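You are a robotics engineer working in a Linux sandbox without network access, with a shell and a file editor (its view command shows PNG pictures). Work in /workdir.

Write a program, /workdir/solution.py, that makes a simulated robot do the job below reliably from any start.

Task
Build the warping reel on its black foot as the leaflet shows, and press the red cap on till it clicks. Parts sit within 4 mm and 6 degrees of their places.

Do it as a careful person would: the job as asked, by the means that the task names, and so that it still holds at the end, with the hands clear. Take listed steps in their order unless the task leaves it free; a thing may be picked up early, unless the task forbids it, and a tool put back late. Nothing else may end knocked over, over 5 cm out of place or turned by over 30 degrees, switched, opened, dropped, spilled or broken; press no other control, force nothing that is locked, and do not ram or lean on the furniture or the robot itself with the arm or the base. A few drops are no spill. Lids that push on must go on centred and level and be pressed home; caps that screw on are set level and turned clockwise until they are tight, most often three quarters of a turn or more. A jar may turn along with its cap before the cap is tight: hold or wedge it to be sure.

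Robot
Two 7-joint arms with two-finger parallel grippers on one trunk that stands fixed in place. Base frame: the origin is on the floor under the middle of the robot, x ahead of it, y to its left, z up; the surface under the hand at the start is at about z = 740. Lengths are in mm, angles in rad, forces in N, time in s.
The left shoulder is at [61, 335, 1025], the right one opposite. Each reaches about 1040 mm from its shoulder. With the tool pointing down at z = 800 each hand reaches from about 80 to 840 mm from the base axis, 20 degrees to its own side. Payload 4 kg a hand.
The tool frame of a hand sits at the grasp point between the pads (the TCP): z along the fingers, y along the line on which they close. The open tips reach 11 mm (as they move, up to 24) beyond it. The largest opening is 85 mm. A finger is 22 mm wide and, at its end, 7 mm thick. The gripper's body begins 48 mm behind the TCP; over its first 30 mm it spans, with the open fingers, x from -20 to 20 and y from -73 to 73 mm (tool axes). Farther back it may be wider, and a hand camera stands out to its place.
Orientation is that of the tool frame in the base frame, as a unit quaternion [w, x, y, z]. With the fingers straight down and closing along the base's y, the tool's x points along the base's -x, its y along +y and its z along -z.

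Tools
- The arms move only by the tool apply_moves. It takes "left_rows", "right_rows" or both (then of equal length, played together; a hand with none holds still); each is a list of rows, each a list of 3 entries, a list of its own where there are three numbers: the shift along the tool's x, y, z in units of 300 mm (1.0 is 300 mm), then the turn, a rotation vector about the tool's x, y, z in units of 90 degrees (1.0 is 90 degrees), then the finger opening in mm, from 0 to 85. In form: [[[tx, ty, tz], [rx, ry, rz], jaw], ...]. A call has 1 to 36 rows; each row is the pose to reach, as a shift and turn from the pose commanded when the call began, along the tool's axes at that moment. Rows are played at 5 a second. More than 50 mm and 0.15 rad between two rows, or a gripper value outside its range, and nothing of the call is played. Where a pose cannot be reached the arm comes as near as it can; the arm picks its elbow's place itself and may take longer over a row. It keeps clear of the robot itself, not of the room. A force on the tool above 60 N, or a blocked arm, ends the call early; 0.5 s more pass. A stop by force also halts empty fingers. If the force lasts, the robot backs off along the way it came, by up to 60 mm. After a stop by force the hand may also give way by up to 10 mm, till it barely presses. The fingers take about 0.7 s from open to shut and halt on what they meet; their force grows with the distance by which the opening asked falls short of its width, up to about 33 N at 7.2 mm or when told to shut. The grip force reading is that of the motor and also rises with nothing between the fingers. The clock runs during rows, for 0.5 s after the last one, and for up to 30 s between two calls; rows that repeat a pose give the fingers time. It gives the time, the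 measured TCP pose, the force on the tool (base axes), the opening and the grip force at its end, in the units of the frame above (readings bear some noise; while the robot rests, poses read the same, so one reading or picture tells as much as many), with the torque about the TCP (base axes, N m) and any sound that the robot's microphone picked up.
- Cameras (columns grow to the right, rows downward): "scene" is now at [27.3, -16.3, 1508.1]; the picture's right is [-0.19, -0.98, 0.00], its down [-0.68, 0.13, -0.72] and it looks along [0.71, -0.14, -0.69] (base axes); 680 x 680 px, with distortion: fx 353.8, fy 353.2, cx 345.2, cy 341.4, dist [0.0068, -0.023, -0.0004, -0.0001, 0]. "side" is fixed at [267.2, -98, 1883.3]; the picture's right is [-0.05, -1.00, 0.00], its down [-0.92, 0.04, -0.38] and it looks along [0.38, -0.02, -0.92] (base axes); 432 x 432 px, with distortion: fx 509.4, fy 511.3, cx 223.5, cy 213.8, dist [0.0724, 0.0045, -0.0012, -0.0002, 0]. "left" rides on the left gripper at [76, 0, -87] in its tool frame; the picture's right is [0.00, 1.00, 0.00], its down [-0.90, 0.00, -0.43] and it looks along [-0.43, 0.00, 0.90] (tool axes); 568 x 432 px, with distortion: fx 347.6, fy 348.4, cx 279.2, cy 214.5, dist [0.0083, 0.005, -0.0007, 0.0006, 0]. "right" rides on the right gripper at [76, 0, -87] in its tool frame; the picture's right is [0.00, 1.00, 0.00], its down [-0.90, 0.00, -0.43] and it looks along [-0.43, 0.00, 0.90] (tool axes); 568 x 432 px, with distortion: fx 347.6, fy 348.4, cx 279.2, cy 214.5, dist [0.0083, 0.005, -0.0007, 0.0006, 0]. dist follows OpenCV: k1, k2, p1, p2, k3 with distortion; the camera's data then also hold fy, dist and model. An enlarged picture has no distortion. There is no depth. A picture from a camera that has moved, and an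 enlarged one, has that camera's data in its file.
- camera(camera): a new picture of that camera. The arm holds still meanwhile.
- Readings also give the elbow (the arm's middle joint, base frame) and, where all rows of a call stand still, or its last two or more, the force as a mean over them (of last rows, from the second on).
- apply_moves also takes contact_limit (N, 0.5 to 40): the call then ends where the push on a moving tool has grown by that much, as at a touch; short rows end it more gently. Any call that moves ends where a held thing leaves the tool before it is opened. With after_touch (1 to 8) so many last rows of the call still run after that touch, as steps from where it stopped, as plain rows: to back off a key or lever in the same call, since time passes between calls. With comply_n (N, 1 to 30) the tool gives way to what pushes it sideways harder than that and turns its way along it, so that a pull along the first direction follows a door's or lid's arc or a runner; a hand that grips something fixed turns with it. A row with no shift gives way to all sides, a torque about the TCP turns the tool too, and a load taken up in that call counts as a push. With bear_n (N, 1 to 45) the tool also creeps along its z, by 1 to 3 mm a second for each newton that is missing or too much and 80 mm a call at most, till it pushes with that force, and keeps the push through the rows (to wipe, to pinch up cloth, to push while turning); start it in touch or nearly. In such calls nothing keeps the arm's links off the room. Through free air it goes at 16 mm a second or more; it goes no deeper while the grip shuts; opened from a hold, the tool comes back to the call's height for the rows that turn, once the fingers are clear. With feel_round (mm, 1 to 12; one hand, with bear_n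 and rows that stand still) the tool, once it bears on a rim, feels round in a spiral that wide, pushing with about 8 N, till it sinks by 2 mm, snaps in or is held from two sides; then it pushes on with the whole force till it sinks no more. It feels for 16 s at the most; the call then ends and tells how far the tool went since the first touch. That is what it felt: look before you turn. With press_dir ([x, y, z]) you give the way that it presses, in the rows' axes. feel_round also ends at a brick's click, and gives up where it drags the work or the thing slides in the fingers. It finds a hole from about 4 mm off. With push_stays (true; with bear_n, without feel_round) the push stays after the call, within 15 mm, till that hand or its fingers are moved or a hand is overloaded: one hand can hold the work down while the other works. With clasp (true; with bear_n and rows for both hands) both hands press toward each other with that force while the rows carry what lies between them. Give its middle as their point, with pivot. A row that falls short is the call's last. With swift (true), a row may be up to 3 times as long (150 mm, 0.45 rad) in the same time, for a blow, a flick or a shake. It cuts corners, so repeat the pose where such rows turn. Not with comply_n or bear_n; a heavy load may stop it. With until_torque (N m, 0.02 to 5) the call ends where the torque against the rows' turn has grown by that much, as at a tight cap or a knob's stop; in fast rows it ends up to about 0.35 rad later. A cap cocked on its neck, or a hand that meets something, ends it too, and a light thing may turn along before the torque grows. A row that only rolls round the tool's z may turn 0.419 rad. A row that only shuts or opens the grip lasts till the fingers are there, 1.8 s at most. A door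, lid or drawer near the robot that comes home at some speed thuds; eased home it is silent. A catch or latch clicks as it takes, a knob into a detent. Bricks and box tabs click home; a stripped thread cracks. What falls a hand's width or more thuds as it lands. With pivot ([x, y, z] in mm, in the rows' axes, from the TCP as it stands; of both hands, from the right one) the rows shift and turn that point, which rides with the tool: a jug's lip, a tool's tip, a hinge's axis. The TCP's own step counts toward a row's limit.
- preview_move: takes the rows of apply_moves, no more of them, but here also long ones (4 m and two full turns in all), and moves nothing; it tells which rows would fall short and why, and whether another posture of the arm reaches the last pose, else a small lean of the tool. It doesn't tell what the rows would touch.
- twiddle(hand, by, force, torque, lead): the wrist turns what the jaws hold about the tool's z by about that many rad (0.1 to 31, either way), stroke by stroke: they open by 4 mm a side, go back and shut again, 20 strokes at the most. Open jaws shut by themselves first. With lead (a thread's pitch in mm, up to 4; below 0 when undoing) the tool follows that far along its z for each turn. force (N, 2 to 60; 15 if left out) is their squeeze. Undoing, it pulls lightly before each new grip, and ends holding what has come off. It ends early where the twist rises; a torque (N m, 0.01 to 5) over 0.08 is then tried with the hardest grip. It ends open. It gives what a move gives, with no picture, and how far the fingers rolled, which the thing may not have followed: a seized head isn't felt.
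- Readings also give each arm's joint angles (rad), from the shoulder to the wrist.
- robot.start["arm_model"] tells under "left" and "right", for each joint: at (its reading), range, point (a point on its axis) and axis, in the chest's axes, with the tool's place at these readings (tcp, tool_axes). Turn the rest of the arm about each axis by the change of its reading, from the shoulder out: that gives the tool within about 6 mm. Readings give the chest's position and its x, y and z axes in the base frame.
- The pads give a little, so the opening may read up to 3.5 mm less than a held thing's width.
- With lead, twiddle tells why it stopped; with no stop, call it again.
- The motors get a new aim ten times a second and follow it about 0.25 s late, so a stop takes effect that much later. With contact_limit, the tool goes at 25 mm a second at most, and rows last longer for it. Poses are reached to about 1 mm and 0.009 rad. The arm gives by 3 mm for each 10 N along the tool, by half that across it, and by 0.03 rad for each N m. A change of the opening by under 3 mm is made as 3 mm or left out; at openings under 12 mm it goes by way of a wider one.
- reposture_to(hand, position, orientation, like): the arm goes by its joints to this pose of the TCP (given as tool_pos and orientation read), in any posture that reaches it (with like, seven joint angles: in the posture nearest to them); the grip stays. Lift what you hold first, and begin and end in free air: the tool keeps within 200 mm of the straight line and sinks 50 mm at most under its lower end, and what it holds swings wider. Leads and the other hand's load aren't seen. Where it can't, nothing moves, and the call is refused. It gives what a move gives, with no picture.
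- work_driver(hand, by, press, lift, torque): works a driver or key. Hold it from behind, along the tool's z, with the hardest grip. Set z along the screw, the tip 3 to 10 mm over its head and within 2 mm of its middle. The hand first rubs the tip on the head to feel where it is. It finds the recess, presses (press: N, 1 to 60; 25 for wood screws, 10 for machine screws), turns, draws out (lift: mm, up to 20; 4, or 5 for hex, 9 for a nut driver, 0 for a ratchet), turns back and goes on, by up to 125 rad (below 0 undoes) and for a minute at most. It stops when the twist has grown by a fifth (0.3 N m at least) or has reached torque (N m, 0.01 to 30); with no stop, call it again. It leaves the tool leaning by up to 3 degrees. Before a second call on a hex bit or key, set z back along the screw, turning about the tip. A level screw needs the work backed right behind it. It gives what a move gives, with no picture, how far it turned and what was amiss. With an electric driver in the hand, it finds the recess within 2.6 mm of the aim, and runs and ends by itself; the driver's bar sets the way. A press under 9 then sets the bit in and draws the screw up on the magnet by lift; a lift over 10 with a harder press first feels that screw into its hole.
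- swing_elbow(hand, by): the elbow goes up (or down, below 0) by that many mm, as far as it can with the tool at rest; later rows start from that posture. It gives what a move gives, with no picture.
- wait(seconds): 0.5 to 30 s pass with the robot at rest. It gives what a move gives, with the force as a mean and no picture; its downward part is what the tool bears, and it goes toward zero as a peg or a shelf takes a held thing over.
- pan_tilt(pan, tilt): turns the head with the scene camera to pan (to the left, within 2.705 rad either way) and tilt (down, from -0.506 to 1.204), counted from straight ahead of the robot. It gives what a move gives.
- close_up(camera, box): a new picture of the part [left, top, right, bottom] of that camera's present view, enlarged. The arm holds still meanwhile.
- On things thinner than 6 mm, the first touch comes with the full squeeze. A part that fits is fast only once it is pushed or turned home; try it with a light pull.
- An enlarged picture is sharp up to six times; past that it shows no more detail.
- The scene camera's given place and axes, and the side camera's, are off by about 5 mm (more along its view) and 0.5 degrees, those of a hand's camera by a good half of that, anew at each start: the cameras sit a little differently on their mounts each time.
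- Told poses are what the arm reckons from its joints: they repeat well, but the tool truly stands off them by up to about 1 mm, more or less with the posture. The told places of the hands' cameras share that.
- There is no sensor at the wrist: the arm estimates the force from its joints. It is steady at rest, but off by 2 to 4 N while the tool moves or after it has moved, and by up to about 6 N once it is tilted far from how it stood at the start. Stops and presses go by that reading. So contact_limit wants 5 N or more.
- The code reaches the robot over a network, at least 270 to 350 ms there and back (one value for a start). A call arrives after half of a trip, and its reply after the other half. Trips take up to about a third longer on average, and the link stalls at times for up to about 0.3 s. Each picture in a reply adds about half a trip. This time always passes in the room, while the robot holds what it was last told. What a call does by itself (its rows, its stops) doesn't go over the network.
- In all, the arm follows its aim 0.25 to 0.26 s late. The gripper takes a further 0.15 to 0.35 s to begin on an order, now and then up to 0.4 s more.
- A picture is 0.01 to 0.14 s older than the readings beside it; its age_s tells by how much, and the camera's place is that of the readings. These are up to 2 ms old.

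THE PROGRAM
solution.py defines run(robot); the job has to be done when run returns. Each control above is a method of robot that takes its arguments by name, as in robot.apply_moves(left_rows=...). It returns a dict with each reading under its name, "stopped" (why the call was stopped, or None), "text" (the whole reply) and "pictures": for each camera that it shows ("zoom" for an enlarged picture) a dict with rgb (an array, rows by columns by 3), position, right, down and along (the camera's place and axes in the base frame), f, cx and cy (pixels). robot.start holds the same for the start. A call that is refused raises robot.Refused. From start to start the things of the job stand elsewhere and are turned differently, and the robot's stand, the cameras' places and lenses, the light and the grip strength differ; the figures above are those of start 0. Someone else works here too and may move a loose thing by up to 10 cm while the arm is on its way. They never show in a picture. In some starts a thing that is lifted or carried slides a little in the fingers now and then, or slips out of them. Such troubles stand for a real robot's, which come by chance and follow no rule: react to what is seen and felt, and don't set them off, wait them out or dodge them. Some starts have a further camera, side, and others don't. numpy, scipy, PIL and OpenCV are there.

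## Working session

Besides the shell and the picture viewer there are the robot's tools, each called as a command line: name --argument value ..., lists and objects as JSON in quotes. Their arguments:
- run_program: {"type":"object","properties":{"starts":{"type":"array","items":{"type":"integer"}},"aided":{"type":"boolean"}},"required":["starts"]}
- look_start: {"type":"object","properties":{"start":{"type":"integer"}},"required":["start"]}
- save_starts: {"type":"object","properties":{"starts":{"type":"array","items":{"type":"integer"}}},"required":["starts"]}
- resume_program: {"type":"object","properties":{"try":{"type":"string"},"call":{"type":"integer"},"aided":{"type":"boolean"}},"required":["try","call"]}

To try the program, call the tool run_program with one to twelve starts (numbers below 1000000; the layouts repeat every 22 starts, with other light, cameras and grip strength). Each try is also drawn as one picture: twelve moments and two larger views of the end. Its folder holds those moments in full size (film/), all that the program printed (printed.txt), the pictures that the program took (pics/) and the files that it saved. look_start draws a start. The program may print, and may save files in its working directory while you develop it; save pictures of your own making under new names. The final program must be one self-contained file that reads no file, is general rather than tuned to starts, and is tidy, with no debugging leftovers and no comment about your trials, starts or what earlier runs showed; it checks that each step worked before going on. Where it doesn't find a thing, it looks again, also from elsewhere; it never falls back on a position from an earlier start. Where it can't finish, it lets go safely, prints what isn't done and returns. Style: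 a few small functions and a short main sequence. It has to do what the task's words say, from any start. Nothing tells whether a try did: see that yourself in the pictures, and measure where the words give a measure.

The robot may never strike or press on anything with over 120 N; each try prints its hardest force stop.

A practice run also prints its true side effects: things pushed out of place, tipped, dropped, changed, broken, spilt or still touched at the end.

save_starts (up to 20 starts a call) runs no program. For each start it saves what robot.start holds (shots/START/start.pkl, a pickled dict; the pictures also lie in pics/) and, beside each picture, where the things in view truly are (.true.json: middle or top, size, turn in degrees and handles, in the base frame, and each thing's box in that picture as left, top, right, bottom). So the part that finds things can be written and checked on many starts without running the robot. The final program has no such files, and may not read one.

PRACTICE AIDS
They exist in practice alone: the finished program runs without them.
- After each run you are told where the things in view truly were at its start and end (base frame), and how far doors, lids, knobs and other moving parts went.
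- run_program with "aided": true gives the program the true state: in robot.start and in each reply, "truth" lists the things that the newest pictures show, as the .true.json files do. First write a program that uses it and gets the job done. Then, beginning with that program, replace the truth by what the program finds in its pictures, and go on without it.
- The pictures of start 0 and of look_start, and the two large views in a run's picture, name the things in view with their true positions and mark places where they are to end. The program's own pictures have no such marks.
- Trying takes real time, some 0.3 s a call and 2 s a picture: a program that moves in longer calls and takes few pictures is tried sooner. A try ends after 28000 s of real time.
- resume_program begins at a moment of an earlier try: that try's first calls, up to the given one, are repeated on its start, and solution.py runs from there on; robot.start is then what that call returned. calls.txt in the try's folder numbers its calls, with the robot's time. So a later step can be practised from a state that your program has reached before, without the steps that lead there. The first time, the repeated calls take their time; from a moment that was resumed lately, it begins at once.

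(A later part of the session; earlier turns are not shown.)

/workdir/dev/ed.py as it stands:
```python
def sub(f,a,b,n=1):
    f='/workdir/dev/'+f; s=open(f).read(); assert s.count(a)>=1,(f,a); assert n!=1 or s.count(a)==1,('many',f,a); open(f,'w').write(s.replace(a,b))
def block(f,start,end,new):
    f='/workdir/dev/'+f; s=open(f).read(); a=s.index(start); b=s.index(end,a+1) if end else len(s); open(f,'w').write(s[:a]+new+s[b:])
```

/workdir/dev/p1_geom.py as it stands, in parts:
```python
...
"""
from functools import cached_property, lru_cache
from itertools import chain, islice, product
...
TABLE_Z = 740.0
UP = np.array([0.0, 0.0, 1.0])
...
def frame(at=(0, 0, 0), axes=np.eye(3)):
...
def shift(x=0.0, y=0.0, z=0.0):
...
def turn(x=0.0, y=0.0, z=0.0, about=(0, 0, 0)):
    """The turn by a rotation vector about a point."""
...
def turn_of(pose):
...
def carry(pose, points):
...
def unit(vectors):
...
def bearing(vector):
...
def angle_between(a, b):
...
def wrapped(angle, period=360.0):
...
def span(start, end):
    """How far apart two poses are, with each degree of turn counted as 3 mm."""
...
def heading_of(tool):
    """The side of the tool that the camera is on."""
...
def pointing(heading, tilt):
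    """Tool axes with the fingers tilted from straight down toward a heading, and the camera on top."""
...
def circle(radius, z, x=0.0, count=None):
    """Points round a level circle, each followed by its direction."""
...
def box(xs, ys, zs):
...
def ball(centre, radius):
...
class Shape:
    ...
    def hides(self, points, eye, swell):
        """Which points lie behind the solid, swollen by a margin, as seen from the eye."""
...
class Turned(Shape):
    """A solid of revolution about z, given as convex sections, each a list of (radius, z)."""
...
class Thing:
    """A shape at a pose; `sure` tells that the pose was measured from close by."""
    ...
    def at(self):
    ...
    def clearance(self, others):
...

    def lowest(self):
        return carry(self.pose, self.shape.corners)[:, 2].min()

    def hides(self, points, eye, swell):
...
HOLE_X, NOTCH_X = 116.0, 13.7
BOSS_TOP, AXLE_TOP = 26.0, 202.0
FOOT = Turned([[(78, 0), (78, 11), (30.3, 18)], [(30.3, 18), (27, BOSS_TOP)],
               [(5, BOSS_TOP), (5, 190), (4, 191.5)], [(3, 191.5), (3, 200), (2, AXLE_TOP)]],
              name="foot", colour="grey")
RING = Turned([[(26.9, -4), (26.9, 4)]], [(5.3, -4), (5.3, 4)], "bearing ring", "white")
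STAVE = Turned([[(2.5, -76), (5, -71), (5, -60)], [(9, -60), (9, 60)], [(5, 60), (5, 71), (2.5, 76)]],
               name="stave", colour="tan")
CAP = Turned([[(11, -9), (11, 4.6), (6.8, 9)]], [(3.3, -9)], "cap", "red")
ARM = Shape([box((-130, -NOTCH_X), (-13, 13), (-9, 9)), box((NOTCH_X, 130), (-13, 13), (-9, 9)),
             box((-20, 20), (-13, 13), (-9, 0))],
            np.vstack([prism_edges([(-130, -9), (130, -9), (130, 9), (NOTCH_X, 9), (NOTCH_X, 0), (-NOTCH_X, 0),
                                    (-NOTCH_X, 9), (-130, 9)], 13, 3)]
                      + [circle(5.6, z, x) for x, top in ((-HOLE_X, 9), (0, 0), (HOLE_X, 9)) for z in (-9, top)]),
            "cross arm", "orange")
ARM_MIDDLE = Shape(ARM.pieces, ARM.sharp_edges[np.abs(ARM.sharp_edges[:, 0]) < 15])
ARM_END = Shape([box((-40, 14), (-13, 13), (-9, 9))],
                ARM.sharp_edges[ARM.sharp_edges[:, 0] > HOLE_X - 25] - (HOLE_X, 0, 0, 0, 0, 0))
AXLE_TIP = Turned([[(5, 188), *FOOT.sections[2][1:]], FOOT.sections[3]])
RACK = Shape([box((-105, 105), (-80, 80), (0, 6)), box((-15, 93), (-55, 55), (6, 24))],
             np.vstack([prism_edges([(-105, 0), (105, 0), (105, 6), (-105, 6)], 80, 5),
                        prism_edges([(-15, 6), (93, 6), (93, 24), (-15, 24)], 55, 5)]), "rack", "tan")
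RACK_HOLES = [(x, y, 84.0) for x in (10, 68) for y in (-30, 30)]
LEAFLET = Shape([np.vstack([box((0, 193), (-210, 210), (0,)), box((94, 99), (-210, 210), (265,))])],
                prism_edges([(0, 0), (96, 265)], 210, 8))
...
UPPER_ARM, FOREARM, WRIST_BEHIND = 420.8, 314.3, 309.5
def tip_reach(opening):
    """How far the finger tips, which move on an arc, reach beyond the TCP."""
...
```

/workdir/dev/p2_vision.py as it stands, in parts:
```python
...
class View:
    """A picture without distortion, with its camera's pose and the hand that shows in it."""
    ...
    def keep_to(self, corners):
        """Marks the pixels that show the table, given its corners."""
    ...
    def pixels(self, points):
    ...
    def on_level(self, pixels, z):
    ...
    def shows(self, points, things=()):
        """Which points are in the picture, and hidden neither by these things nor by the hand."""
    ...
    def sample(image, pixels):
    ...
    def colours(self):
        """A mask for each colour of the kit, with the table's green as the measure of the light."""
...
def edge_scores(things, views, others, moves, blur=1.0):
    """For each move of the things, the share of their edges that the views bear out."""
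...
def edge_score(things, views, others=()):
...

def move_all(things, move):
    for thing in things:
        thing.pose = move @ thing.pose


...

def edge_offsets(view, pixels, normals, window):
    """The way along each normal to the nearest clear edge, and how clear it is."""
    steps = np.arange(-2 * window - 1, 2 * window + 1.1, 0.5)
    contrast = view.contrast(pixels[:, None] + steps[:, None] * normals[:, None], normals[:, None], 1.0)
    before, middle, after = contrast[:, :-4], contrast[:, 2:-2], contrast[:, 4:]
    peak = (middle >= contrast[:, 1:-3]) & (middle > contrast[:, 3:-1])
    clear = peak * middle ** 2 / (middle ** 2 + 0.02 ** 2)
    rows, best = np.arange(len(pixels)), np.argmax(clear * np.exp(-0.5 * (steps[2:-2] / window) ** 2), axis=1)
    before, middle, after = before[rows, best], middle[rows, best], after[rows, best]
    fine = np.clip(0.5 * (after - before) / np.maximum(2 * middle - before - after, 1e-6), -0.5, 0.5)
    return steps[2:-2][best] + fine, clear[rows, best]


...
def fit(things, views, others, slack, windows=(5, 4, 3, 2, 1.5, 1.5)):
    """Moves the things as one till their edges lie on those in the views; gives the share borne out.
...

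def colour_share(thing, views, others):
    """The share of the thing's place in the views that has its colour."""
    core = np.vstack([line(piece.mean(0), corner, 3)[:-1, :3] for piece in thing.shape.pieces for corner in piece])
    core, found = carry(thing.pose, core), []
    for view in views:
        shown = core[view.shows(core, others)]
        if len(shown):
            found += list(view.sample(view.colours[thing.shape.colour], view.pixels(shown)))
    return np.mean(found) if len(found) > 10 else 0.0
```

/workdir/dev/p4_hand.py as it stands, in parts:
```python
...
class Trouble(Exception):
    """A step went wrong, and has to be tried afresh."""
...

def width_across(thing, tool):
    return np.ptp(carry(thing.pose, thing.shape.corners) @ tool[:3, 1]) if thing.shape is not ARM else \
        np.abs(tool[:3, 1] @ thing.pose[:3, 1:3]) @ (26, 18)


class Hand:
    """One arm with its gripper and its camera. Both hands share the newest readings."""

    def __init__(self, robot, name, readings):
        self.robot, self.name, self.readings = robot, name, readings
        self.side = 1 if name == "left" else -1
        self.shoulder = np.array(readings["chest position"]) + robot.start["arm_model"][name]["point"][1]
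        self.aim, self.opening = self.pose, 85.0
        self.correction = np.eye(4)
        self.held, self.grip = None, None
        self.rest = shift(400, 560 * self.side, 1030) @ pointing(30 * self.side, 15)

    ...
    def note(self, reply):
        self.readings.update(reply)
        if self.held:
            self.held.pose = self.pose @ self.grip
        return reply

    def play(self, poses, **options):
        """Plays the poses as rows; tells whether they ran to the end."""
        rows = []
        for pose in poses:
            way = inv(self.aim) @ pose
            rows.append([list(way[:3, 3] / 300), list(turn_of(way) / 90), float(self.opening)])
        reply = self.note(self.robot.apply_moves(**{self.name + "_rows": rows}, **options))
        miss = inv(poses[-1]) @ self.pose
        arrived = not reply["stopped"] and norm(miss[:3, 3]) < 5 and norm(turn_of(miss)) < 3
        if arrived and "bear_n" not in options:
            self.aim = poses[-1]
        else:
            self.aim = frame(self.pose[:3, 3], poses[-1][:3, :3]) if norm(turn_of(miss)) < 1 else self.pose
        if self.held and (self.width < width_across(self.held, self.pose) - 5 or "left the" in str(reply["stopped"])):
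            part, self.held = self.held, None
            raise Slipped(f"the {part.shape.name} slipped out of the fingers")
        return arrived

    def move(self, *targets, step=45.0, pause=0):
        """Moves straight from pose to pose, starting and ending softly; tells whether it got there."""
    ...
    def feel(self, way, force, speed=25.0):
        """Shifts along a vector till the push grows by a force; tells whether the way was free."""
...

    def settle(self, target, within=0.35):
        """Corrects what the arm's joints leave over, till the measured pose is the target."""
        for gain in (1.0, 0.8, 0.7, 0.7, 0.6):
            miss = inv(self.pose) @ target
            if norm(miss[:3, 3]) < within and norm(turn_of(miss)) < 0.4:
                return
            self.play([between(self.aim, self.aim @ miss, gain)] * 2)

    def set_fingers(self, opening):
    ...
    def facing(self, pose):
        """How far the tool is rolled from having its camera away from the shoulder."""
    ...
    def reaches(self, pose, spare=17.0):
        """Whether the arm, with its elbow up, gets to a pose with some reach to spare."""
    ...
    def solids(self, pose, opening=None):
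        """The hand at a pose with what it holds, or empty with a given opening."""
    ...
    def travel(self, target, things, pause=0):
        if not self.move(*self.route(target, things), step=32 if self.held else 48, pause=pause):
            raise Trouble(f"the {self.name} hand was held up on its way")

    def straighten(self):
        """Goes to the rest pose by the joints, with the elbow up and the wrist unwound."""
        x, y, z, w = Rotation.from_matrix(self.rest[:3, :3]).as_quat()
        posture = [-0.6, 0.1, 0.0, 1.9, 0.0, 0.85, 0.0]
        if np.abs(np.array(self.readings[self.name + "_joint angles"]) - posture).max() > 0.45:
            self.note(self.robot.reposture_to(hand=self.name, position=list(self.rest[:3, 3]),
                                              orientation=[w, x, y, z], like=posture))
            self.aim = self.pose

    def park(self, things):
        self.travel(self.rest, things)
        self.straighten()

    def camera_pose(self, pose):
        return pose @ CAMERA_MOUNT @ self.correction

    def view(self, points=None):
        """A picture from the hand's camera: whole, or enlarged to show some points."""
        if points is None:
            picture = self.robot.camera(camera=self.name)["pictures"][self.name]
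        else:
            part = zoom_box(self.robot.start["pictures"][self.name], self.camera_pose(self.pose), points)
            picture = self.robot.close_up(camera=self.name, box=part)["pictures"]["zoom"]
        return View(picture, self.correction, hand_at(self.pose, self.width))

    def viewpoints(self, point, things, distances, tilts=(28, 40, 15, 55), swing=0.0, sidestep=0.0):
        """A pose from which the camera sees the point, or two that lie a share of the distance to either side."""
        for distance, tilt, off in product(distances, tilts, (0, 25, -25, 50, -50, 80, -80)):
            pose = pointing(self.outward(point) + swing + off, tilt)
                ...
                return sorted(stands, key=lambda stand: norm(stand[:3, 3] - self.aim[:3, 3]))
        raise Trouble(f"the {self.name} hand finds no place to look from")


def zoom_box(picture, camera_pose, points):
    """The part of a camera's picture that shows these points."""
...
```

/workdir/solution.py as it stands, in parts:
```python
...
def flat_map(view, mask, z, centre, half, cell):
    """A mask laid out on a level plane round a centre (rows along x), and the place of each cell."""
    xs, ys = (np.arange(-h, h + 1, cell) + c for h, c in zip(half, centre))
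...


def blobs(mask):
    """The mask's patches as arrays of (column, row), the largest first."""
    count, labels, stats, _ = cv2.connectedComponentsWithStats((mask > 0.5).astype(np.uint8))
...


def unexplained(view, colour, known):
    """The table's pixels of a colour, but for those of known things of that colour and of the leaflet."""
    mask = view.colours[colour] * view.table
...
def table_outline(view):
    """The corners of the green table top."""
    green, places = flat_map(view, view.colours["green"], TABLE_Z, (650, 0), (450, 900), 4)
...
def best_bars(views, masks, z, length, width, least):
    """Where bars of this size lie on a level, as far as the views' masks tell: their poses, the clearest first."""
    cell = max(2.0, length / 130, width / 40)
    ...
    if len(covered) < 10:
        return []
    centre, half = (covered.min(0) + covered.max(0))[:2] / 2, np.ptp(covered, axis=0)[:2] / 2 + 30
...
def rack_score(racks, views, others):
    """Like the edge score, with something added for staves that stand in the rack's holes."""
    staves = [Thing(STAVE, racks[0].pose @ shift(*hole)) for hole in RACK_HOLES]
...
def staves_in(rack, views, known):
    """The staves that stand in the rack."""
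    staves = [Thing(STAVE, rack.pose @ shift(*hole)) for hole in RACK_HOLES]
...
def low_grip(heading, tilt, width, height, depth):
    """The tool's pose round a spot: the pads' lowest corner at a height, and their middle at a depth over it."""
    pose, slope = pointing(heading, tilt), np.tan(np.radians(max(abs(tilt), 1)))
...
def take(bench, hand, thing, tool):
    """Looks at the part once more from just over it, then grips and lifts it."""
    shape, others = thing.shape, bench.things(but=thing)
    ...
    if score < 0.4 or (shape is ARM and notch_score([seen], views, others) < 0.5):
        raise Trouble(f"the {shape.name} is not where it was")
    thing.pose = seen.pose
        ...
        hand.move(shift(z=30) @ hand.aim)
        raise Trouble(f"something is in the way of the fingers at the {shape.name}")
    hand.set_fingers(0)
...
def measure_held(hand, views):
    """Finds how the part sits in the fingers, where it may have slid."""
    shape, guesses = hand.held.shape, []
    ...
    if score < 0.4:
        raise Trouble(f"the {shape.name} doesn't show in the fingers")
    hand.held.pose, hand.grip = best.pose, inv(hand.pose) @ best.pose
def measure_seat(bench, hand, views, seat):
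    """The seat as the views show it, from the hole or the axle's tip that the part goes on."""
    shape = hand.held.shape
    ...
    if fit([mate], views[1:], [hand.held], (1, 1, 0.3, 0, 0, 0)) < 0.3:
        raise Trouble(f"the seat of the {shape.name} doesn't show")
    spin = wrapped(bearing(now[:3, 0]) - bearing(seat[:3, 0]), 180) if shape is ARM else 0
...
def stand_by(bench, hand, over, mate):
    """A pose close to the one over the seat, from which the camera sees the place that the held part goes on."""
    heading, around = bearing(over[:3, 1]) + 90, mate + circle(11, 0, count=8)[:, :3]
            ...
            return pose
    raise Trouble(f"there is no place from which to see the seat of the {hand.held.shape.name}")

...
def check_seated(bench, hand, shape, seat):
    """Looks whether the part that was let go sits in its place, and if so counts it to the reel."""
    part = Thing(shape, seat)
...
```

```bash
cd /workdir/dev && cp -r /workdir/dev /workdir/dev_v1 && python3 - <<'EOF'
exec(open('/workdir/dev/ed.py').read())
# ---------------- geometry
sub('p1_geom.py','''AXLE_TIP = Turned(''','''DETAILS = {ARM: ARM_MIDDLE, STAVE: Turned(STAVE.sections[::2])}
AXLE_TIP = Turned(''')
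sub('p1_geom.py','''    def lowest(self):
        return carry(self.pose, self.shape.corners)[:, 2].min()
''','''    def corners(self):
        return carry(self.pose, self.shape.corners)

    def lowest(self):
        return self.corners()[:, 2].min()

    def surroundings(self, margin):
        return np.vstack([self.corners() + step for step in ball(0, margin)])
''')
# ---------------- vision
block('p2_vision.py','def move_all(','def edge_offsets(','''def likeness(things, views, others=()):
    """Like the edge score, with as much weight on an arm's middle or a stave's pegs as on all of it."""
    details = [Thing(DETAILS[thing.shape], thing.pose) for thing in things if thing.shape in DETAILS]
    score = edge_score(things, views, others)
    return (score + edge_score(details, views, [*things, *others])) / 2 if details else score


def move_all(things, move):
    for thing in things:
        thing.pose = move @ thing.pose


def blur_for(step, point, views):
    """The blur, in pixels, with which a search in steps of this length misses no edge near a point."""
    scale = max(view.f / norm(point - view.eye) for view in views)
    return float(2 ** np.round(np.log2(max(step * scale * 0.6, 1))))


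def search(things, views, others, reach, spin=0):
    """Shifts the things on the level by up to `reach`, and turns them, to where their edges show best."""
    step = max(reach / 10, min(1.5 * norm(things[0].at - view.eye) / view.f for view in views))
    offsets = np.arange(-round(reach / step), round(reach / step) + 1) * step
    steps = np.array(list(product(offsets, offsets, range(-spin, spin + 1))))
    turns = {angle: turn(z=angle, about=things[0].at) for angle in range(-spin, spin + 1)}
    moves = [shift(x, y) @ turns[angle] for x, y, angle in steps]
    scores = edge_scores(things, views, others, moves, blur_for(step, things[0].at, views))
    move_all(things, moves[np.argmax(scores - 0.0004 * norm(steps, axis=1))])


def slide(thing, views, others, reach):
    """Shifts a long thing along its length to where its edges show best."""
    along = thing.pose[:3, np.argmax(thing.shape.corners.max(0))]
    moves = [frame(along * way) for way in sorted(range(-reach, reach + 1), key=abs)]
    move_all([thing], moves[np.argmax(edge_scores([thing], views, others, moves))])


''')
sub('p2_vision.py','''def colour_share(''','''def refit(thing, views, others, reach, slack, least):
    """Looks for a thing close to its pose, and moves it there if the views bear it out well enough."""
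    seen = Thing(thing.shape, thing.pose)
    search([seen], views, others, reach)
    fit([seen], views, others, slack)
    found = likeness([seen], views, others) > least
    if found:
        thing.pose = seen.pose
    return found


def best_of(guesses, views, others, slack, reach, judge=likeness):
    """Fits each guess, and gives the one that the views bear out best, with its score."""
    for guess in guesses:
        search([guess], views, others, reach)
        fit([guess], views, others, slack)
    scores = [judge([guess], views, others) for guess in guesses]
    return guesses[np.argmax(scores)], max(scores)


def colour_share(''')
EOF
cat > p3_find.py <<'EOF'
# ---------------------------------------------------------------- finding things in pictures

def flat_map(view, mask, z, centre, half, cell):
    """A mask laid out on a level plane round a centre (rows along x), and the place of each cell."""
    xs, ys = (np.arange(-h, h + 1, cell) + c for h, c in zip(half, centre))
    places = np.dstack([*np.meshgrid(xs, ys, indexing="ij"), np.full((len(xs), len(ys)), z)])
    return view.sample(mask, view.pixels(places)), places


def blobs(mask):
    """The mask's patches as arrays of (column, row), the largest first."""
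    _, labels, stats, _ = cv2.connectedComponentsWithStats((mask > 0.5).astype(np.uint8))
    order = 1 + np.argsort(-stats[1:, cv2.CC_STAT_AREA])
    return [np.argwhere(labels == k)[:, ::-1] for k in order[:25] if stats[k, cv2.CC_STAT_AREA] > 12]


def unexplained(view, colour, known):
    """The table's pixels of a colour, but for those of known things of that colour and of the leaflet."""
    mask = view.colours[colour] * view.table
    cover = np.zeros(mask.shape, np.uint8)
    for thing in known:
        for piece in thing.shape.pieces if thing.shape.colour in (colour, "") else ():
            outline = cv2.convexHull(np.clip(view.pixels(carry(thing.pose, piece)), -9000, 9000).astype(np.int32))
            cv2.fillConvexPoly(cover, outline, 1)
    return mask * (cv2.dilate(cover, np.ones((5, 5), np.uint8)) == 0)


def places_of(view, mask, z):
    """Where the mask's pixels lie on a level, as far as that is within the robot's range."""
    places = view.on_level(np.argwhere(mask > 0.5)[:, ::-1], z)
    return places[(np.abs(places[:, :2] - (650, 0)) < (420, 800)).all(1)]


def table_outline(view):
    """The corners of the green table top."""
    green, places = flat_map(view, view.colours["green"], TABLE_Z, (650, 0), (450, 900), 4)
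    patches = blobs(cv2.erode(green, np.ones((3, 3), np.uint8)))
    cells = np.vstack([patch for patch in patches if len(patch) > len(patches[0]) / 20])
    corners = cv2.convexHull(places[cells[:, 1], cells[:, 0], :2].astype(np.float32))[:, 0]
    return np.c_[corners, np.full(len(corners), TABLE_Z)]


def find_foot(view):
    """The black foot: a round dark patch with green all round it."""
    dark, places = flat_map(view, view.colours["grey"], TABLE_Z + 12, (650, 0), (330, 550), 3)
    green = flat_map(view, view.colours["green"], TABLE_Z + 12, (650, 0), (330, 550), 3)[0]
    radius = np.hypot(*np.mgrid[-34:35, -34:35]) * 3.0
    inside, around = radius < 72, (radius > 86) & (radius < 102)
    match = cv2.filter2D(dark, -1, inside / inside.sum()) * cv2.filter2D(green, -1, around / around.sum())
    foot = Thing(FOOT, shift(*places[np.unravel_index(match.argmax(), match.shape)][:2], TABLE_Z))
    return foot if match.max() > 0.3 and refit(foot, [view], [], 12, (5, 5, 0, 0, 0, 0), 0.3) else None


def find_leaflet(view, foot):
    """The leaflet, from the long pale strip that its lower edge makes on the table behind the foot."""
    pale = np.maximum(view.colours["white"], unexplained(view, "grey", [foot])) * view.table
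    strips = best_bars([view], [cv2.morphologyEx(pale, cv2.MORPH_CLOSE, np.ones((5, 5)))], [], TABLE_Z, 420, 30, 0.35)
    guesses = [Thing(LEAFLET, frame(strip[:3, 3]) @ turn(z=wrapped(bearing(strip[:3, 1]), 180)) @ shift(-15))
               for strip in strips]
    guesses = [guess for guess in guesses if carry(inv(guess.pose), foot.at)[0] < -60][:4]
    return best_of(guesses, [view], [foot], (5, 5, 0, 0, 0, 3), 20)[0] if guesses else None


def best_bars(views, masks, known, z, length, width, least):
    """Where bars of this size lie on a level, as far as the views' masks tell: their poses, the clearest first."""
    cell = max(2.0, length / 130, width / 40)
    covered = np.vstack([places_of(view, mask, z) for view, mask in zip(views, masks)])
    if len(covered) < 70:
        return []
    centre, half = (covered.min(0) + covered.max(0))[:2] / 2, np.ptp(covered, axis=0)[:2] / 2 + 60
    votes, voters = 0.004, 0.01
    for view, mask in zip(views, masks):
        flat, places = flat_map(view, mask, z, centre, half, cell)
        seen = view.shows(places.reshape(-1, 3), known).reshape(flat.shape)
        votes, voters = votes + flat * seen, voters + seen
    level = (votes / voters).astype(np.float32)
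    count = int((np.hypot(length, width) / 2 + 16) / cell)
    x, y = np.mgrid[-count:count + 1, -count:count + 1] * cell
    yaws, matches = np.arange(-90, 90, 2.5), []
    for yaw in np.radians(yaws):
        along, across = np.abs(x * np.cos(yaw) + y * np.sin(yaw)), np.abs(y * np.cos(yaw) - x * np.sin(yaw))
        bar = (along < length / 2) & (across < width / 2)
        rim = (along < length / 2 + 14) & (across < width / 2 + 12) & ~bar
        kernel = (bar / bar.sum() - 0.5 * rim / rim.sum()).astype(np.float32)
        matches.append(cv2.filter2D(level, -1, kernel, borderType=cv2.BORDER_CONSTANT))
    return peaks(places.reshape(-1, 3), yaws, np.reshape(matches, (len(yaws), -1)), length, width, least)


def peaks(places, yaws, matches, length, width, least):
    """The poses of the best matches, given for each yaw and place, that don't overlap one another."""
    yaw_at, match, poses = yaws[np.argmax(matches, 0)], np.max(matches, 0), []
    while match.max() > least and len(poses) < 8:
        poses.append(frame(places[match.argmax()]) @ turn(z=yaw_at[match.argmax()]))
        match[(np.abs(carry(inv(poses[-1]), places))[:, :2] < (length * 0.6, width)).all(1)] = 0
    return poses


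def fit_lying(shape, bar, attitudes, views, others):
    """An arm or stave along a bar that was seen on a level; either end may rest on something higher."""
    half, eye = shape.corners.max(), np.mean([view.eye for view in views], axis=0)
    slack = (4, 4, 4, 2, 2, 3) if len(views) > 1 else (4, 4, 0, 0, 0, 3)
    best, most = None, 0.0
    for rises in [(0, 0), (15, 0), (0, 15), (15, 15), (32, 0), (0, 32), (55, 0), (0, 55), (40, 40)]:
        ends = carry(bar, [(-half, 0, 0), (half, 0, 0)])
        ends += (eye - ends) * np.array(rises)[:, None] / (eye[2] - ends[:, 2:])
        along = unit(ends[1] - ends[0])
        level = frame(ends.mean(0)) @ turn(z=bearing(along)) @ turn(y=-np.degrees(np.arcsin(along[2])))
        guesses = [Thing(shape, level @ attitude) for attitude in attitudes]
        for guess in guesses:
            search([guess], views, others, 8, 3)
            slide(guess, views, others, 60)
        thing, score = best_of(guesses, views, others, slack, 2)
        best, most = (thing, score) if score > most else (best, most)
        if most > 0.7 or len(views) == 1:
            break
    return best if most > (0.5 if len(views) > 1 else 0.4) and colour_share(best, views, others) > 0.5 else None


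def spot_arms(views, known):
    masks = [unexplained(view, "orange", known) for view in views]
    bars = [bar @ shift(z=-6) for bar in best_bars(views, masks, known, TABLE_Z + 21, 260, 28, 0.45)]
    attitudes, arms = [shift(z=2 * (roll % 180 > 0)) @ turn(x=roll) for roll in (0, 180, 90, 270)], []
    for k, bar in enumerate(bars):
        others = known + arms + [Thing(ARM, later @ shift(z=-2)) for later in bars[k + 1:]]
        arm = fit_lying(ARM, bar, attitudes, views, others)
        arms += [arm] if arm and all(other.gap([arm.at]) > 4 for other in arms) else []
    return arms


def spot_lying_staves(views, known, count):
    """Staves are as pale as the boards that they may lie on, so they are looked for by their outlines."""
    view, staves = views[0], []
    wood = unexplained(view, "tan", [thing for thing in known if thing.shape is not RACK])
    places = places_of(view, cv2.morphologyEx(wood, cv2.MORPH_OPEN, np.ones((3, 3))), TABLE_Z + 12)
    places = np.unique(np.round(places / 4), axis=0) * 4
    if len(places) < 20:
        return []
    middle, yaws = view.on_level(np.array(wood.shape[::-1]) / 2, TABLE_Z + 12), np.arange(0, 180, 5)
    moves, blur = [frame(place - middle) for place in places], blur_for(3, middle, [view])
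    matches = [edge_scores([Thing(STAVE, frame(middle) @ turn(z=yaw) @ turn(y=90))], [view], [], moves, blur)
               for yaw in yaws]
    for bar in peaks(places, yaws, matches, 120, 14, 0.3):
        staves.append(fit_lying(STAVE, bar, [turn(y=90)], views, known))
    staves = sorted(filter(None, staves), key=lambda stave: -likeness([stave], views, known))
    return [stave for k, stave in enumerate(staves) if all(other.gap([stave.at]) > 4 for other in staves[:k])][:count]


def round_places(views, shape, known, area):
    """The places of patches of the shape's colour that are about as large as it is, in all the views."""
    def rays(view):
        for patch in blobs(unexplained(view, shape.colour, known)):
            distance = norm(view.on_level(patch.mean(0), TABLE_Z + 11) - view.eye)
            if 0.2 < len(patch) * (distance / view.f) ** 2 / area < 2.2:
                yield view.rays(patch.mean(0))

    places = []
    for bundle in product(*(list(islice(rays(view), 4)) for view in views)):
        across = [np.eye(3) - np.outer(ray, ray) for ray in bundle]
        level = 1e-4 * np.outer(UP, UP)
        place = np.linalg.solve(sum(across) + level, sum(plane @ view.eye for plane, view in zip(across, views))
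                                + level @ UP * (TABLE_Z + 11))
        if -15 < place[2] - TABLE_Z < 220 and norm(across[0] @ (place - views[0].eye)) < 8:
            places.append(place)
    return places


def spot_ring(views, known):
    """The ring; in bright light its patch may merge with a board in one of the views."""
    slack = (4, 4, 5, 10, 10, 0) if len(views) > 1 else (4, 4, 0, 0, 0, 0)
    places = round_places(views, RING, known, 2300)
    places += [place for view in views if len(views) > 1 for place in round_places([view], RING, known, 2300)]
    if not places:
        return []
    ring, score = best_of([Thing(RING, frame(place)) for place in places], views, known, slack, 14)
    if len(views) > 1:
        leans = [(0, 0)] + list(product((10, 25), range(0, 360, 90)))
        ring, score = best_of(leaning(RING, ring.at, leans), views, known, slack, 2)
    return [ring] if score > 0.45 and colour_share(ring, views, known) > 0.45 else []


def spot_cap(views, known):
    """The cap; it may lie any way up, so many attitudes are tried."""
    places = round_places(views, CAP, known, 420)
    if not places or len(views) == 1:
        return [Thing(CAP, frame(place)) for place in places[:1]]
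    leans = [(0, 0), (180, 0)] + [(tilt, heading) for tilt, step in ((25, 60), (50, 40), (88, 20), (150, 60))
                                  for heading in range(0, 360, step)]
    guesses = leaning(CAP, places[0], leans)
    guesses.sort(key=lambda cap: -edge_scores([cap], views, known, [np.eye(4)], blur_for(1.5, cap.at, views))[0])
    cap, score = best_of(guesses[:10], views, known, (2, 2, 2, 20, 20, 20), 2)
    return [cap] if score > 0.4 and colour_share(cap, views, known) > 0.5 else []


def leaning(shape, place, leans):
    return [Thing(shape, frame(place) @ turn(z=heading) @ turn(y=tilt)) for tilt, heading in leans]


def rack_score(racks, views, others):
    """Like the edge score, with something added for staves that stand in the rack's holes."""
    staves = [Thing(STAVE, racks[0].pose @ shift(*hole)) for hole in RACK_HOLES]
    return edge_score(racks, views, others) + edge_scores(staves, views, [*racks, *others], [np.eye(4)], 2.0)[0] / 3


def find_rack(view, known):
    """The stave rack: a pale wooden plate with a block on it."""
    wood = cv2.morphologyEx(unexplained(view, "tan", known), cv2.MORPH_OPEN, np.ones((3, 3)))
    plates = best_bars([view], [wood], known, TABLE_Z + 6, 210, 160, 0.45)[:3]
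    guesses = [Thing(RACK, plate @ shift(z=-6) @ turn(z=yaw)) for plate in plates for yaw in (0, 90, 180, 270)]
    if not guesses:
        return None
    for guess in guesses:
        search([guess], [view], known, 20, 12)
    rack, score = best_of(guesses, [view], known, (4, 4, 0, 0, 0, 3), 4, rack_score)
    return rack if score > 0.55 else None


def staves_in(rack, views, known):
    """The staves that stand in the rack."""
    staves = [Thing(STAVE, rack.pose @ shift(*hole)) for hole in RACK_HOLES]
    for stave in sorted(staves, key=lambda stave: norm(stave.at - views[0].eye)):
        others = known + [other for other in staves if other is not stave]
        if not refit(stave, views, others, 0, (1, 1, 1, 1, 1, 0), 0.45) or colour_share(stave, views, others) < 0.6:
            staves.remove(stave)
    return staves


EOF
cat > p5_grip.py <<'EOF'
# ---------------------------------------------------------------- choosing grips

HOVER = 42.0
BEST_TILT = {RING: 55, ARM: 35, STAVE: 28, CAP: 20}
TILTS = (-35, -28, -20, -8, 8, 20, 28, 35, 42, 48, 52, 55, 58)


def level_frame(thing):
    """The thing's pose, turned by quarter turns so that its z points most nearly up."""
    pose = thing.pose if thing.shape is ARM else thing.pose @ turn(z=bearing(thing.pose[2]))
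    quarters = [turn(x, y) for x, y in ((0, 0), (180, 0), (90, 0), (-90, 0), (0, 90), (0, -90))]
    return max((pose @ quarter for quarter in quarters), key=lambda level: level[2, 2])


def low_grip(tilt, width, height, depth):
    """The tool's pose round a spot: the pads' lowest corner at a height, and their middle at a depth over it."""
    pose, slope = pointing(0, tilt), np.tan(np.radians(abs(tilt)))
    ahead = (min(depth / slope, 22 * np.hypot(1, slope) - depth * slope) - depth * slope) / 2 * np.sign(tilt)
    corner = carry(pose, (-11 * np.sign(tilt), 0, tip_reach(width)))
    return frame((-ahead, 0, height) - corner) @ pose


def grips(thing):
    """The ways to take a part as it lies, each as a cost and the tool's pose in the part's own axes."""
    level = inv(thing.pose) @ level_frame(thing)
    on_end = thing.shape is not ARM and abs(level[2, 2]) > 0.9
    for heading in range(0, 360, 15 if on_end else 90):
        side = level @ turn(z=heading)
        length, width, height = np.abs(carry(inv(side), thing.shape.corners)).max(0)
        if width > 30 or (thing.shape is not ARM and abs(side[2, 1]) > 0.5):
            continue
        if height > 30:
            yield from ((0, side @ shift(z=height - 32) @ pointing(0, tilt) @ shift(z=-6)) for tilt in TILTS)
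            continue
        backs = {ARM: ((0, 46), (1.5, 58), (3, 72), (5, 98)), STAVE: ((0, 44), (0, -44), (3, 0))}.get(
            thing.shape, ((0, 0),) if on_end else ((0, 0), (1, 3), (1, -3), (3, 6), (3, -6)))
        for tilt, (cost, back), lift in product(TILTS, backs, (0, 1, 2, 3) if on_end else (0, 2)):
            tool = low_grip(tilt, 2 * width, min(0.275 * height, 2.2) + lift - height, min(height, 8))
            yield cost + 1.2 * lift, side @ shift(-back) @ tool


def variants(shape, pose):
    """All the poses that look the same as this one."""
    flips = [pose, pose @ turn(x=180)] if shape in (RING, STAVE) else [pose]
    return [flip @ turn(z=spin) for flip in flips for spin in range(0, 360, 180 if shape is ARM else 15)]


def tilt_of(tool):
    """How far the fingers are tilted from straight down toward the camera's side."""
    return np.degrees(np.arctan2(tool[2, 0], -tool[2, 2]))


def awkwardness(hand, pose, rise):
    """The cost of coming down to a pose: for a rolled wrist, a stretched arm and fingers that don't close level."""
    if abs(pose[2, 1]) > 0.4 or not -42 < tilt_of(pose) < 72 or not (
            hand.reaches(pose) and hand.reaches(shift(z=rise + 8) @ pose)):
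        return np.inf
    stretch = norm(pose[:3, 3] - WRIST_BEHIND * pose[:3, 2] - hand.shoulder)
    return (hand.facing(pose) / 50) ** 2 + max(stretch - 670, 0) / 25 + 4 * abs(pose[2, 1])


def crowding(hand, pose, opening, things, rise):
    """The cost of the things that the open hand passes on its way straight down to a pose."""
    gap = 7.0
    for z in (0, *np.linspace(9, rise, 2 + int(rise / 30))):
        gap = min(gap, hand.clearance(shift(z=z) @ pose, things, opening) + 6.5 * (z == 0))
        if gap < (7 if z == 0 else 1.5):
            return np.inf
    return 1.5 * (7 - gap)


def cheapest(options, further_cost):
    """Of (cost, option), the least total cost and its option, working out further costs only where needed."""
    least, best = np.inf, None
    for cost, option in sorted(options, key=lambda option: option[0]):
        if cost >= least - 0.3:
            break
        total = cost + further_cost(option)
        least, best = (total, option) if total < least else (least, best)
    return least, best


class Goal:
    """A place to bring a part to: straight down from `rise` over it, with the camera on top if it is a seat."""

    def __init__(self, shape, pose, rise, is_seat):
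        self.shape, self.pose, self.rise, self.is_seat = shape, pose, rise, is_seat
        self.variants = np.array(variants(shape, pose))

    def tilt_costs(self, tool):
        """For each variant of the goal, the cost of the tilt that the tool would have there."""
        tools = (self.variants @ tool).transpose(1, 2, 0)
        tilts, level = tilt_of(tools), np.abs(tools[2, 1]) < 0.3
        if self.is_seat:
            return np.where(level & (tilts > 14) & (tilts < 72), np.abs(tilts - BEST_TILT[self.shape]) / 5, np.inf)
        return np.where(level & (tilts > -42) & (tilts < 62), 0.0, np.inf)

    def best(self, hand, tool, things):
        """The cost of bringing the part here with this grip, and the variant of the goal to take for it."""
        opening = width_across(self.shape, tool) + 10
        options = [(awkwardness(hand, pose @ tool, self.rise), pose)
                   for cost, pose in zip(self.tilt_costs(tool), self.variants) if cost < np.inf]
        return cheapest(options, lambda pose: crowding(hand, pose @ tool, opening, things, self.rise))


def best_grip(hand, thing, tools, goal, things, balked):
    """The cost and the best of these grips with which the hand can both take the part and bring it to the goal."""
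    onward, options = {}, []
    for cost, tool in tools:
        cost += goal.tilt_costs(tool).min()
        if cost < np.inf and all(span(pose, thing.pose @ tool) > 40 for pose in balked):
            options.append((cost + awkwardness(hand, thing.pose @ tool, HOVER), tool))

    def further_cost(tool):
        alike = tuple(np.round([*tool[2], norm(tool[:2, 3])], 2))
        if alike not in onward:
            onward[alike] = goal.best(hand, tool, things)[0]
        if onward[alike] == np.inf:
            return np.inf
        return onward[alike] + crowding(hand, thing.pose @ tool, width_across(thing.shape, tool) + 13, things, HOVER)

    return cheapest(options, further_cost)


EOF
cat > p6_bench.py <<'EOF'
# ---------------------------------------------------------------- the work bench

ORDER = (RING, ARM, ARM, STAVE, STAVE, STAVE, STAVE, ARM, ARM, CAP)
LOWER_CROSS, UPPER_CROSS, CAP_LEVEL = BOSS_TOP + 17, BOSS_TOP + 155, AXLE_TOP - 1


class Bench:
    """What is known of the things on the table, and the looks that keep it up to date."""

    def __init__(self, robot):
        self.robot, readings = robot, dict(robot.start)
        self.left, self.right = self.hands = Hand(robot, "left", readings), Hand(robot, "right", readings)
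        self.head_picture = self.overview = self.table = self.foot = self.leaflet = self.rack = None
        self.head_correction = np.eye(4)
        self.built, self.loose, self.balked = [], [], []

    def parts(self, shape):
        return [part for part in self.built if part.shape is shape]

    def fixed(self):
        return [thing for thing in (self.foot, self.leaflet, self.rack, *self.built) if thing]

    def things(self, but=None):
        return [thing for thing in self.fixed() + self.loose if thing is not but]

    def missing(self, shape):
        """How many parts of this shape are neither on the reel nor known to lie somewhere."""
        return ORDER.count(shape) - sum(part.shape is shape for part in self.built + self.loose)

    def hands_for(self, point):
        return sorted(self.hands, key=lambda hand: norm(point - hand.shoulder))

    def bring_in(self, hand):
        """Gets the other hand out of this one's way."""
        for other in self.hands:
            if other is not hand:
                other.park(self.things())

    def get_ready(self):
        self.find_fixtures()
        self.survey()
        seen_at, eye = self.foot.at.copy(), View(self.head_picture).pose
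        self.calibrate(self.left)
        self.calibrate(self.right)
        offset = frame(self.foot.at - seen_at)
        self.head_correction = inv(eye) @ offset @ eye @ self.head_correction
        self.table = carry(offset, self.table)
        move_all([thing for thing in self.things() if thing is not self.foot], offset)

    def find_fixtures(self):
        """Finds the table, the foot and the leaflet with the head's camera."""
        for hand in self.hands:
            if self.foot is None:
                hand.move(frame(hand.rest[:3, 3], hand.aim[:3, :3]))
                hand.straighten()
            hand.park(self.things())
        for pan, tilt in ((0, 0.85), (0.15, 0.7), (-0.15, 0.95)):
            self.left.note(self.robot.pan_tilt(pan=pan, tilt=tilt))
            self.head_picture = self.robot.camera(camera="scene")["pictures"]["scene"]
            view = View(self.head_picture, self.head_correction)
            self.table, self.foot = table_outline(view), find_foot(view)
            self.leaflet = self.foot and find_leaflet(view.keep_to(self.table), self.foot)
            if self.leaflet:
                return
        raise Trouble("the foot and the leaflet are not in sight")

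    def calibrate(self, hand):
        """Works out how the hand's camera sits on its mount, from looks at the foot."""
        self.bring_in(hand)
        marks, sights = np.array([(0, 0, 12), (0, 0, AXLE_TOP - 8)]), []
        for swing, tilt, distance in ((0, 45, 300), (45, 58, 230), (0, 28, 290), (-45, 58, 230)):
            for pose in hand.viewpoints(self.foot.at + 80 * UP, self.things(), (distance, distance + 40),
                                        (tilt, tilt + 10), swing):
                hand.travel(pose, self.things(), 1)
                view, foot = hand.view(), Thing(FOOT, self.foot.pose)
                if (refit(foot, [view], [], 8 if sights else 30, (5, 5, 5, 0, 0, 0), 0.45)
                        and fit([foot], [view], [], (5, 5, 5, 1, 1, 0)) > 0.5):
                    sights.append((view.pose, carry(inv(view.pose) @ foot.pose, marks)))
                    self.foot.pose = shift(*foot.at[:2], TABLE_Z)
        if len(sights) < 2:
            raise Trouble(f"the {hand.name} hand's camera doesn't see the foot")

        def misses(values):
            correction, foot = shift(*values[:3]) @ turn(*values[3:6]), shift(*values[6:], TABLE_Z)
            errors = [(carry(inv(pose @ correction) @ foot, marks) - seen) / (0.5, 0.5, 0.8) for pose, seen in sights]
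            return np.r_[np.ravel(errors), values[:6] / (2, 2, 3, 0.25, 0.25, 0.25)]

        values = least_squares(misses, np.r_[np.zeros(6), self.foot.at[:2]], loss="soft_l1").x
        hand.correction = hand.correction @ shift(*values[:3]) @ turn(*values[3:6])
        self.foot.pose = shift(*values[6:], TABLE_Z)

    def survey(self):
        """Looks over the whole table with the head's camera, with both hands out of the way."""
        for hand in self.hands:
            hand.park(self.things())
        corners = box((400, 880), self.foot.at[1] + np.array([-560, 620]), (TABLE_Z,))
        part = zoom_box(self.head_picture, View(self.head_picture).pose, corners)
        picture = self.robot.close_up(camera="scene", box=part)["pictures"]["zoom"]
        self.overview = View(picture, self.head_correction).keep_to(self.table)
        self.follow_reel([self.overview], [], 110, 180)
        self.scan([self.overview], ARM)
        self.rack = find_rack(self.overview, [thing for thing in self.things(but=self.rack)
                                              if thing.shape is not STAVE or thing in self.built]) or self.rack
        for shape in (RING, CAP, STAVE):
            self.scan([self.overview], shape)

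    def inspect(self, point, shape, close):
        """Looks at a place from two sides with a hand's camera, and notes the parts of this shape there."""
        radius = {RING: 75, CAP: 50}.get(shape) if close else None
        distances, sidestep = ((200, 250, 300, 350), 0.4) if radius else ((300, 350, 400), 0.25)
        for hand in self.hands_for(point):
            stands, views = hand.viewpoints(point, self.things(), distances, sidestep=sidestep), []
            for pose in stands:
                self.bring_in(hand)
                hand.travel(pose, self.things())
                views.append(hand.view(radius and ball(point, radius)).keep_to(self.table))
            if views:
                if self.rack:
                    refit(self.rack, views, self.things(but=self.rack), 8, (3, 3, 0, 0, 0, 1), 0.5)
                return self.scan(views, shape, sure=bool(radius) or shape in (ARM, STAVE))

    def scan(self, views, shape, sure=False):
        """Replaces what is known of the loose parts of this shape by what the views show."""
        known = [thing for thing in self.things() if thing in self.fixed() or thing.shape is not shape]
        unseen = [old for old in self.loose if old.shape is shape
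                  and not all(view.shows(ball(old.at, 12), known).any() for view in views)]
        wanted = ORDER.count(shape) - len(self.parts(shape))
        if shape is STAVE:
            found = staves_in(self.rack, views, known) if self.rack else []
            if len(found) < wanted:
                found += spot_lying_staves(views, known + found, wanted - len(found))
        else:
            found = {ARM: spot_arms, RING: spot_ring, CAP: spot_cap}[shape](views, known) if wanted else []
        for thing in found:
            thing.sure = sure
        found += [old for old in unseen if all(norm(new.at - old.at) > 22 for new in found)]
        self.loose = [thing for thing in self.loose if thing.shape is not shape] + found[:wanted]

    def follow_reel(self, views, others, reach=10, spin=25):
        """Brings the place of the reel, and the turn of each of its arms, up to date."""
        reel, arms, staves = [self.foot, *self.built], self.parts(ARM), self.parts(STAVE)
        foot = Thing(FOOT, self.foot.pose)
        if not any(refit(foot, views[:1], others + self.built, way, (3, 3, 0, 0, 0, 0), 0.42) for way in {10, reach}):
            raise Trouble("the foot is not where it was")
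        move_all(reel, frame((foot.at - self.foot.at) * (1, 1, 0)))
        if arms:
            search(arms + staves, views[:1], others + [self.foot], 0, spin)
        for side in range(min(len(arms), 2)):
            group = arms[side::2] + staves[2 * side:2 * side + 2]
            fit(group, views, others + [part for part in reel if part not in group], (0, 0, 0, 0, 0, 2))

    def seat(self):
        """Where the next part belongs."""
        shape, arms = ORDER[len(self.built)], self.parts(ARM)
        count = len(self.parts(shape))
        if shape is STAVE:
            hole = carry(arms[count // 2].pose, (HOLE_X * (1 - 2 * (count % 2)), 0, 0))
            return Goal(shape, shift(*hole[:2], TABLE_Z + LOWER_CROSS + 69), 25, True)
        level = {RING: BOSS_TOP + 4, CAP: CAP_LEVEL, ARM: LOWER_CROSS if count < 2 else UPPER_CROSS}[shape]
        pose = shift(*self.foot.at[:2], TABLE_Z + level)
        if shape is ARM:
            yaw = bearing(arms[max(count - 2, 0)].pose[:3, 0]) + 90 * (count == 1) if count else self.first_yaw()
            pose = pose @ turn(z=yaw) @ turn(x=180 * (count % 2))
        return Goal(shape, pose, TABLE_Z + AXLE_TOP + 8 - Thing(shape, pose).lowest(), True)

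    def first_yaw(self):
        """The turn for the lower cross that is clear of the leaflet and within the left hand's reach."""
        def cost(yaw):
            poses = [shift(*self.foot.at[:2], TABLE_Z + LOWER_CROSS) @ turn(z=yaw + side) for side in (0, 90)]
            room = min(Thing(ARM, pose).clearance([self.leaflet, *filter(None, [self.rack])]) for pose in poses)
            return (30 - room) / 3 + sum(min(awkwardness(self.left, pose @ shift(-53, 0, 18) @ pointing(0, 42), 176), 50)
                                         for pose in poses)
        return min(range(-110, 0, 5), key=cost)

    def resting_places(self, shape):
        """Where a part can be put down on the bare table, in the ways that may lead to a better grip."""
        attitudes = {RING: [turn()], STAVE: [turn(y=90)], CAP: [turn(), turn(y=90)],
                     ARM: [turn(x=180 * (len(self.parts(ARM)) % 2)), turn(y=90)]}[shape]
        spots = sorted(product((470, 530), range(-400, 401, 100)), key=lambda spot: abs(abs(spot[1]) - 240) + spot[0] / 2)
        for attitude in attitudes:
            yaws = (0,) if attitude[2, 2] > 0.9 and shape is not ARM else (0, 90, 180, 270, 45, 135, 225, 315)
            for yaw, side in product(yaws, (1, -1)):
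                poses = (shift(*spot, TABLE_Z - Thing(shape, attitude).lowest()) @ turn(z=yaw) @ attitude
                         for spot in spots if spot[1] * side > 0)
                yield from (Goal(shape, pose, HOVER, False) for pose in islice(filter(
                    lambda pose: self.is_bare(Thing(shape, pose)), poses), 1))

    def is_bare(self, thing):
        """Whether the table is bare under and round a thing."""
        ground = np.vstack([carry(thing.pose, thing.shape.skin) + step for step in ball(0, 30)])
        ground[:, 2] = TABLE_Z
        green = self.overview.sample(self.overview.colours["green"], self.overview.pixels(ground))
        return green.mean() > 0.97 and thing.clearance(self.things()) >= 30


EOF
cat > p7_job.py <<'EOF'
# ---------------------------------------------------------------- taking a part

def plan(bench, thing, steps, others):
    """The hand, grip and goal of the first of so many moves that bring a part to its seat; None if there are none."""
    tools = list(grips(thing))
    for goal in bench.resting_places(thing.shape) if steps > 1 else [bench.seat()]:
        for hand in bench.hands_for((thing.at + goal.pose[:3, 3] * (steps > 1)) / (1 + (steps > 1))):
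            tool = best_grip(hand, thing, tools, goal, others, bench.balked)[1]
            if tool is not None:
                if steps == 1 or plan(bench, Thing(thing.shape, goal.pose), steps - 1, others):
                    return hand, tool, goal
                break
    return None


def choose(bench, shape):
    """The next loose part of this shape with its plan. Parts that aren't known are looked for, also from elsewhere."""
    def rank(part):
        distance = norm((part.at - bench.foot.at)[:2])
        ready = abs(part.pose[2, 2] - seat.pose[2, 2]) < 0.3 or shape is not ARM
        return not (bench.foot.gap(carry(part.pose, shape.skin)) < 25), not ready, distance

    seat, hopeless = bench.seat(), []
    places = iter([None] + [(x, bench.foot.at[1] + y, TABLE_Z) for y in (-250, 0, -500, 250, 500) for x in (780, 560)])
    while True:
        part = min((part for part in bench.loose if part.shape is shape and part not in hopeless), key=rank, default=None)
        if part is None:
            place = next(places, ()) if bench.missing(shape) else ()
            if place == ():
                raise Trouble(f"there is no {shape.name} that can be taken")
            bench.survey() if place is None else bench.inspect(np.array(place), shape, close=False)
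        elif not part.sure:
            in_rack = shape is STAVE and abs(part.pose[2, 2]) > 0.9
            bench.inspect(carry(bench.rack.pose, (39, 0, 70)) if in_rack else part.at, shape, close=True)
            bench.loose = [other for other in bench.loose if other is not part]
        else:
            for steps in (1, 2, 3):
                if move := plan(bench, part, steps, bench.things(but=part)):
                    return part, *move
            hopeless.append(part)


def take(bench, hand, thing, tool):
    """Looks at the part once more from just over it, then grips and lifts it."""
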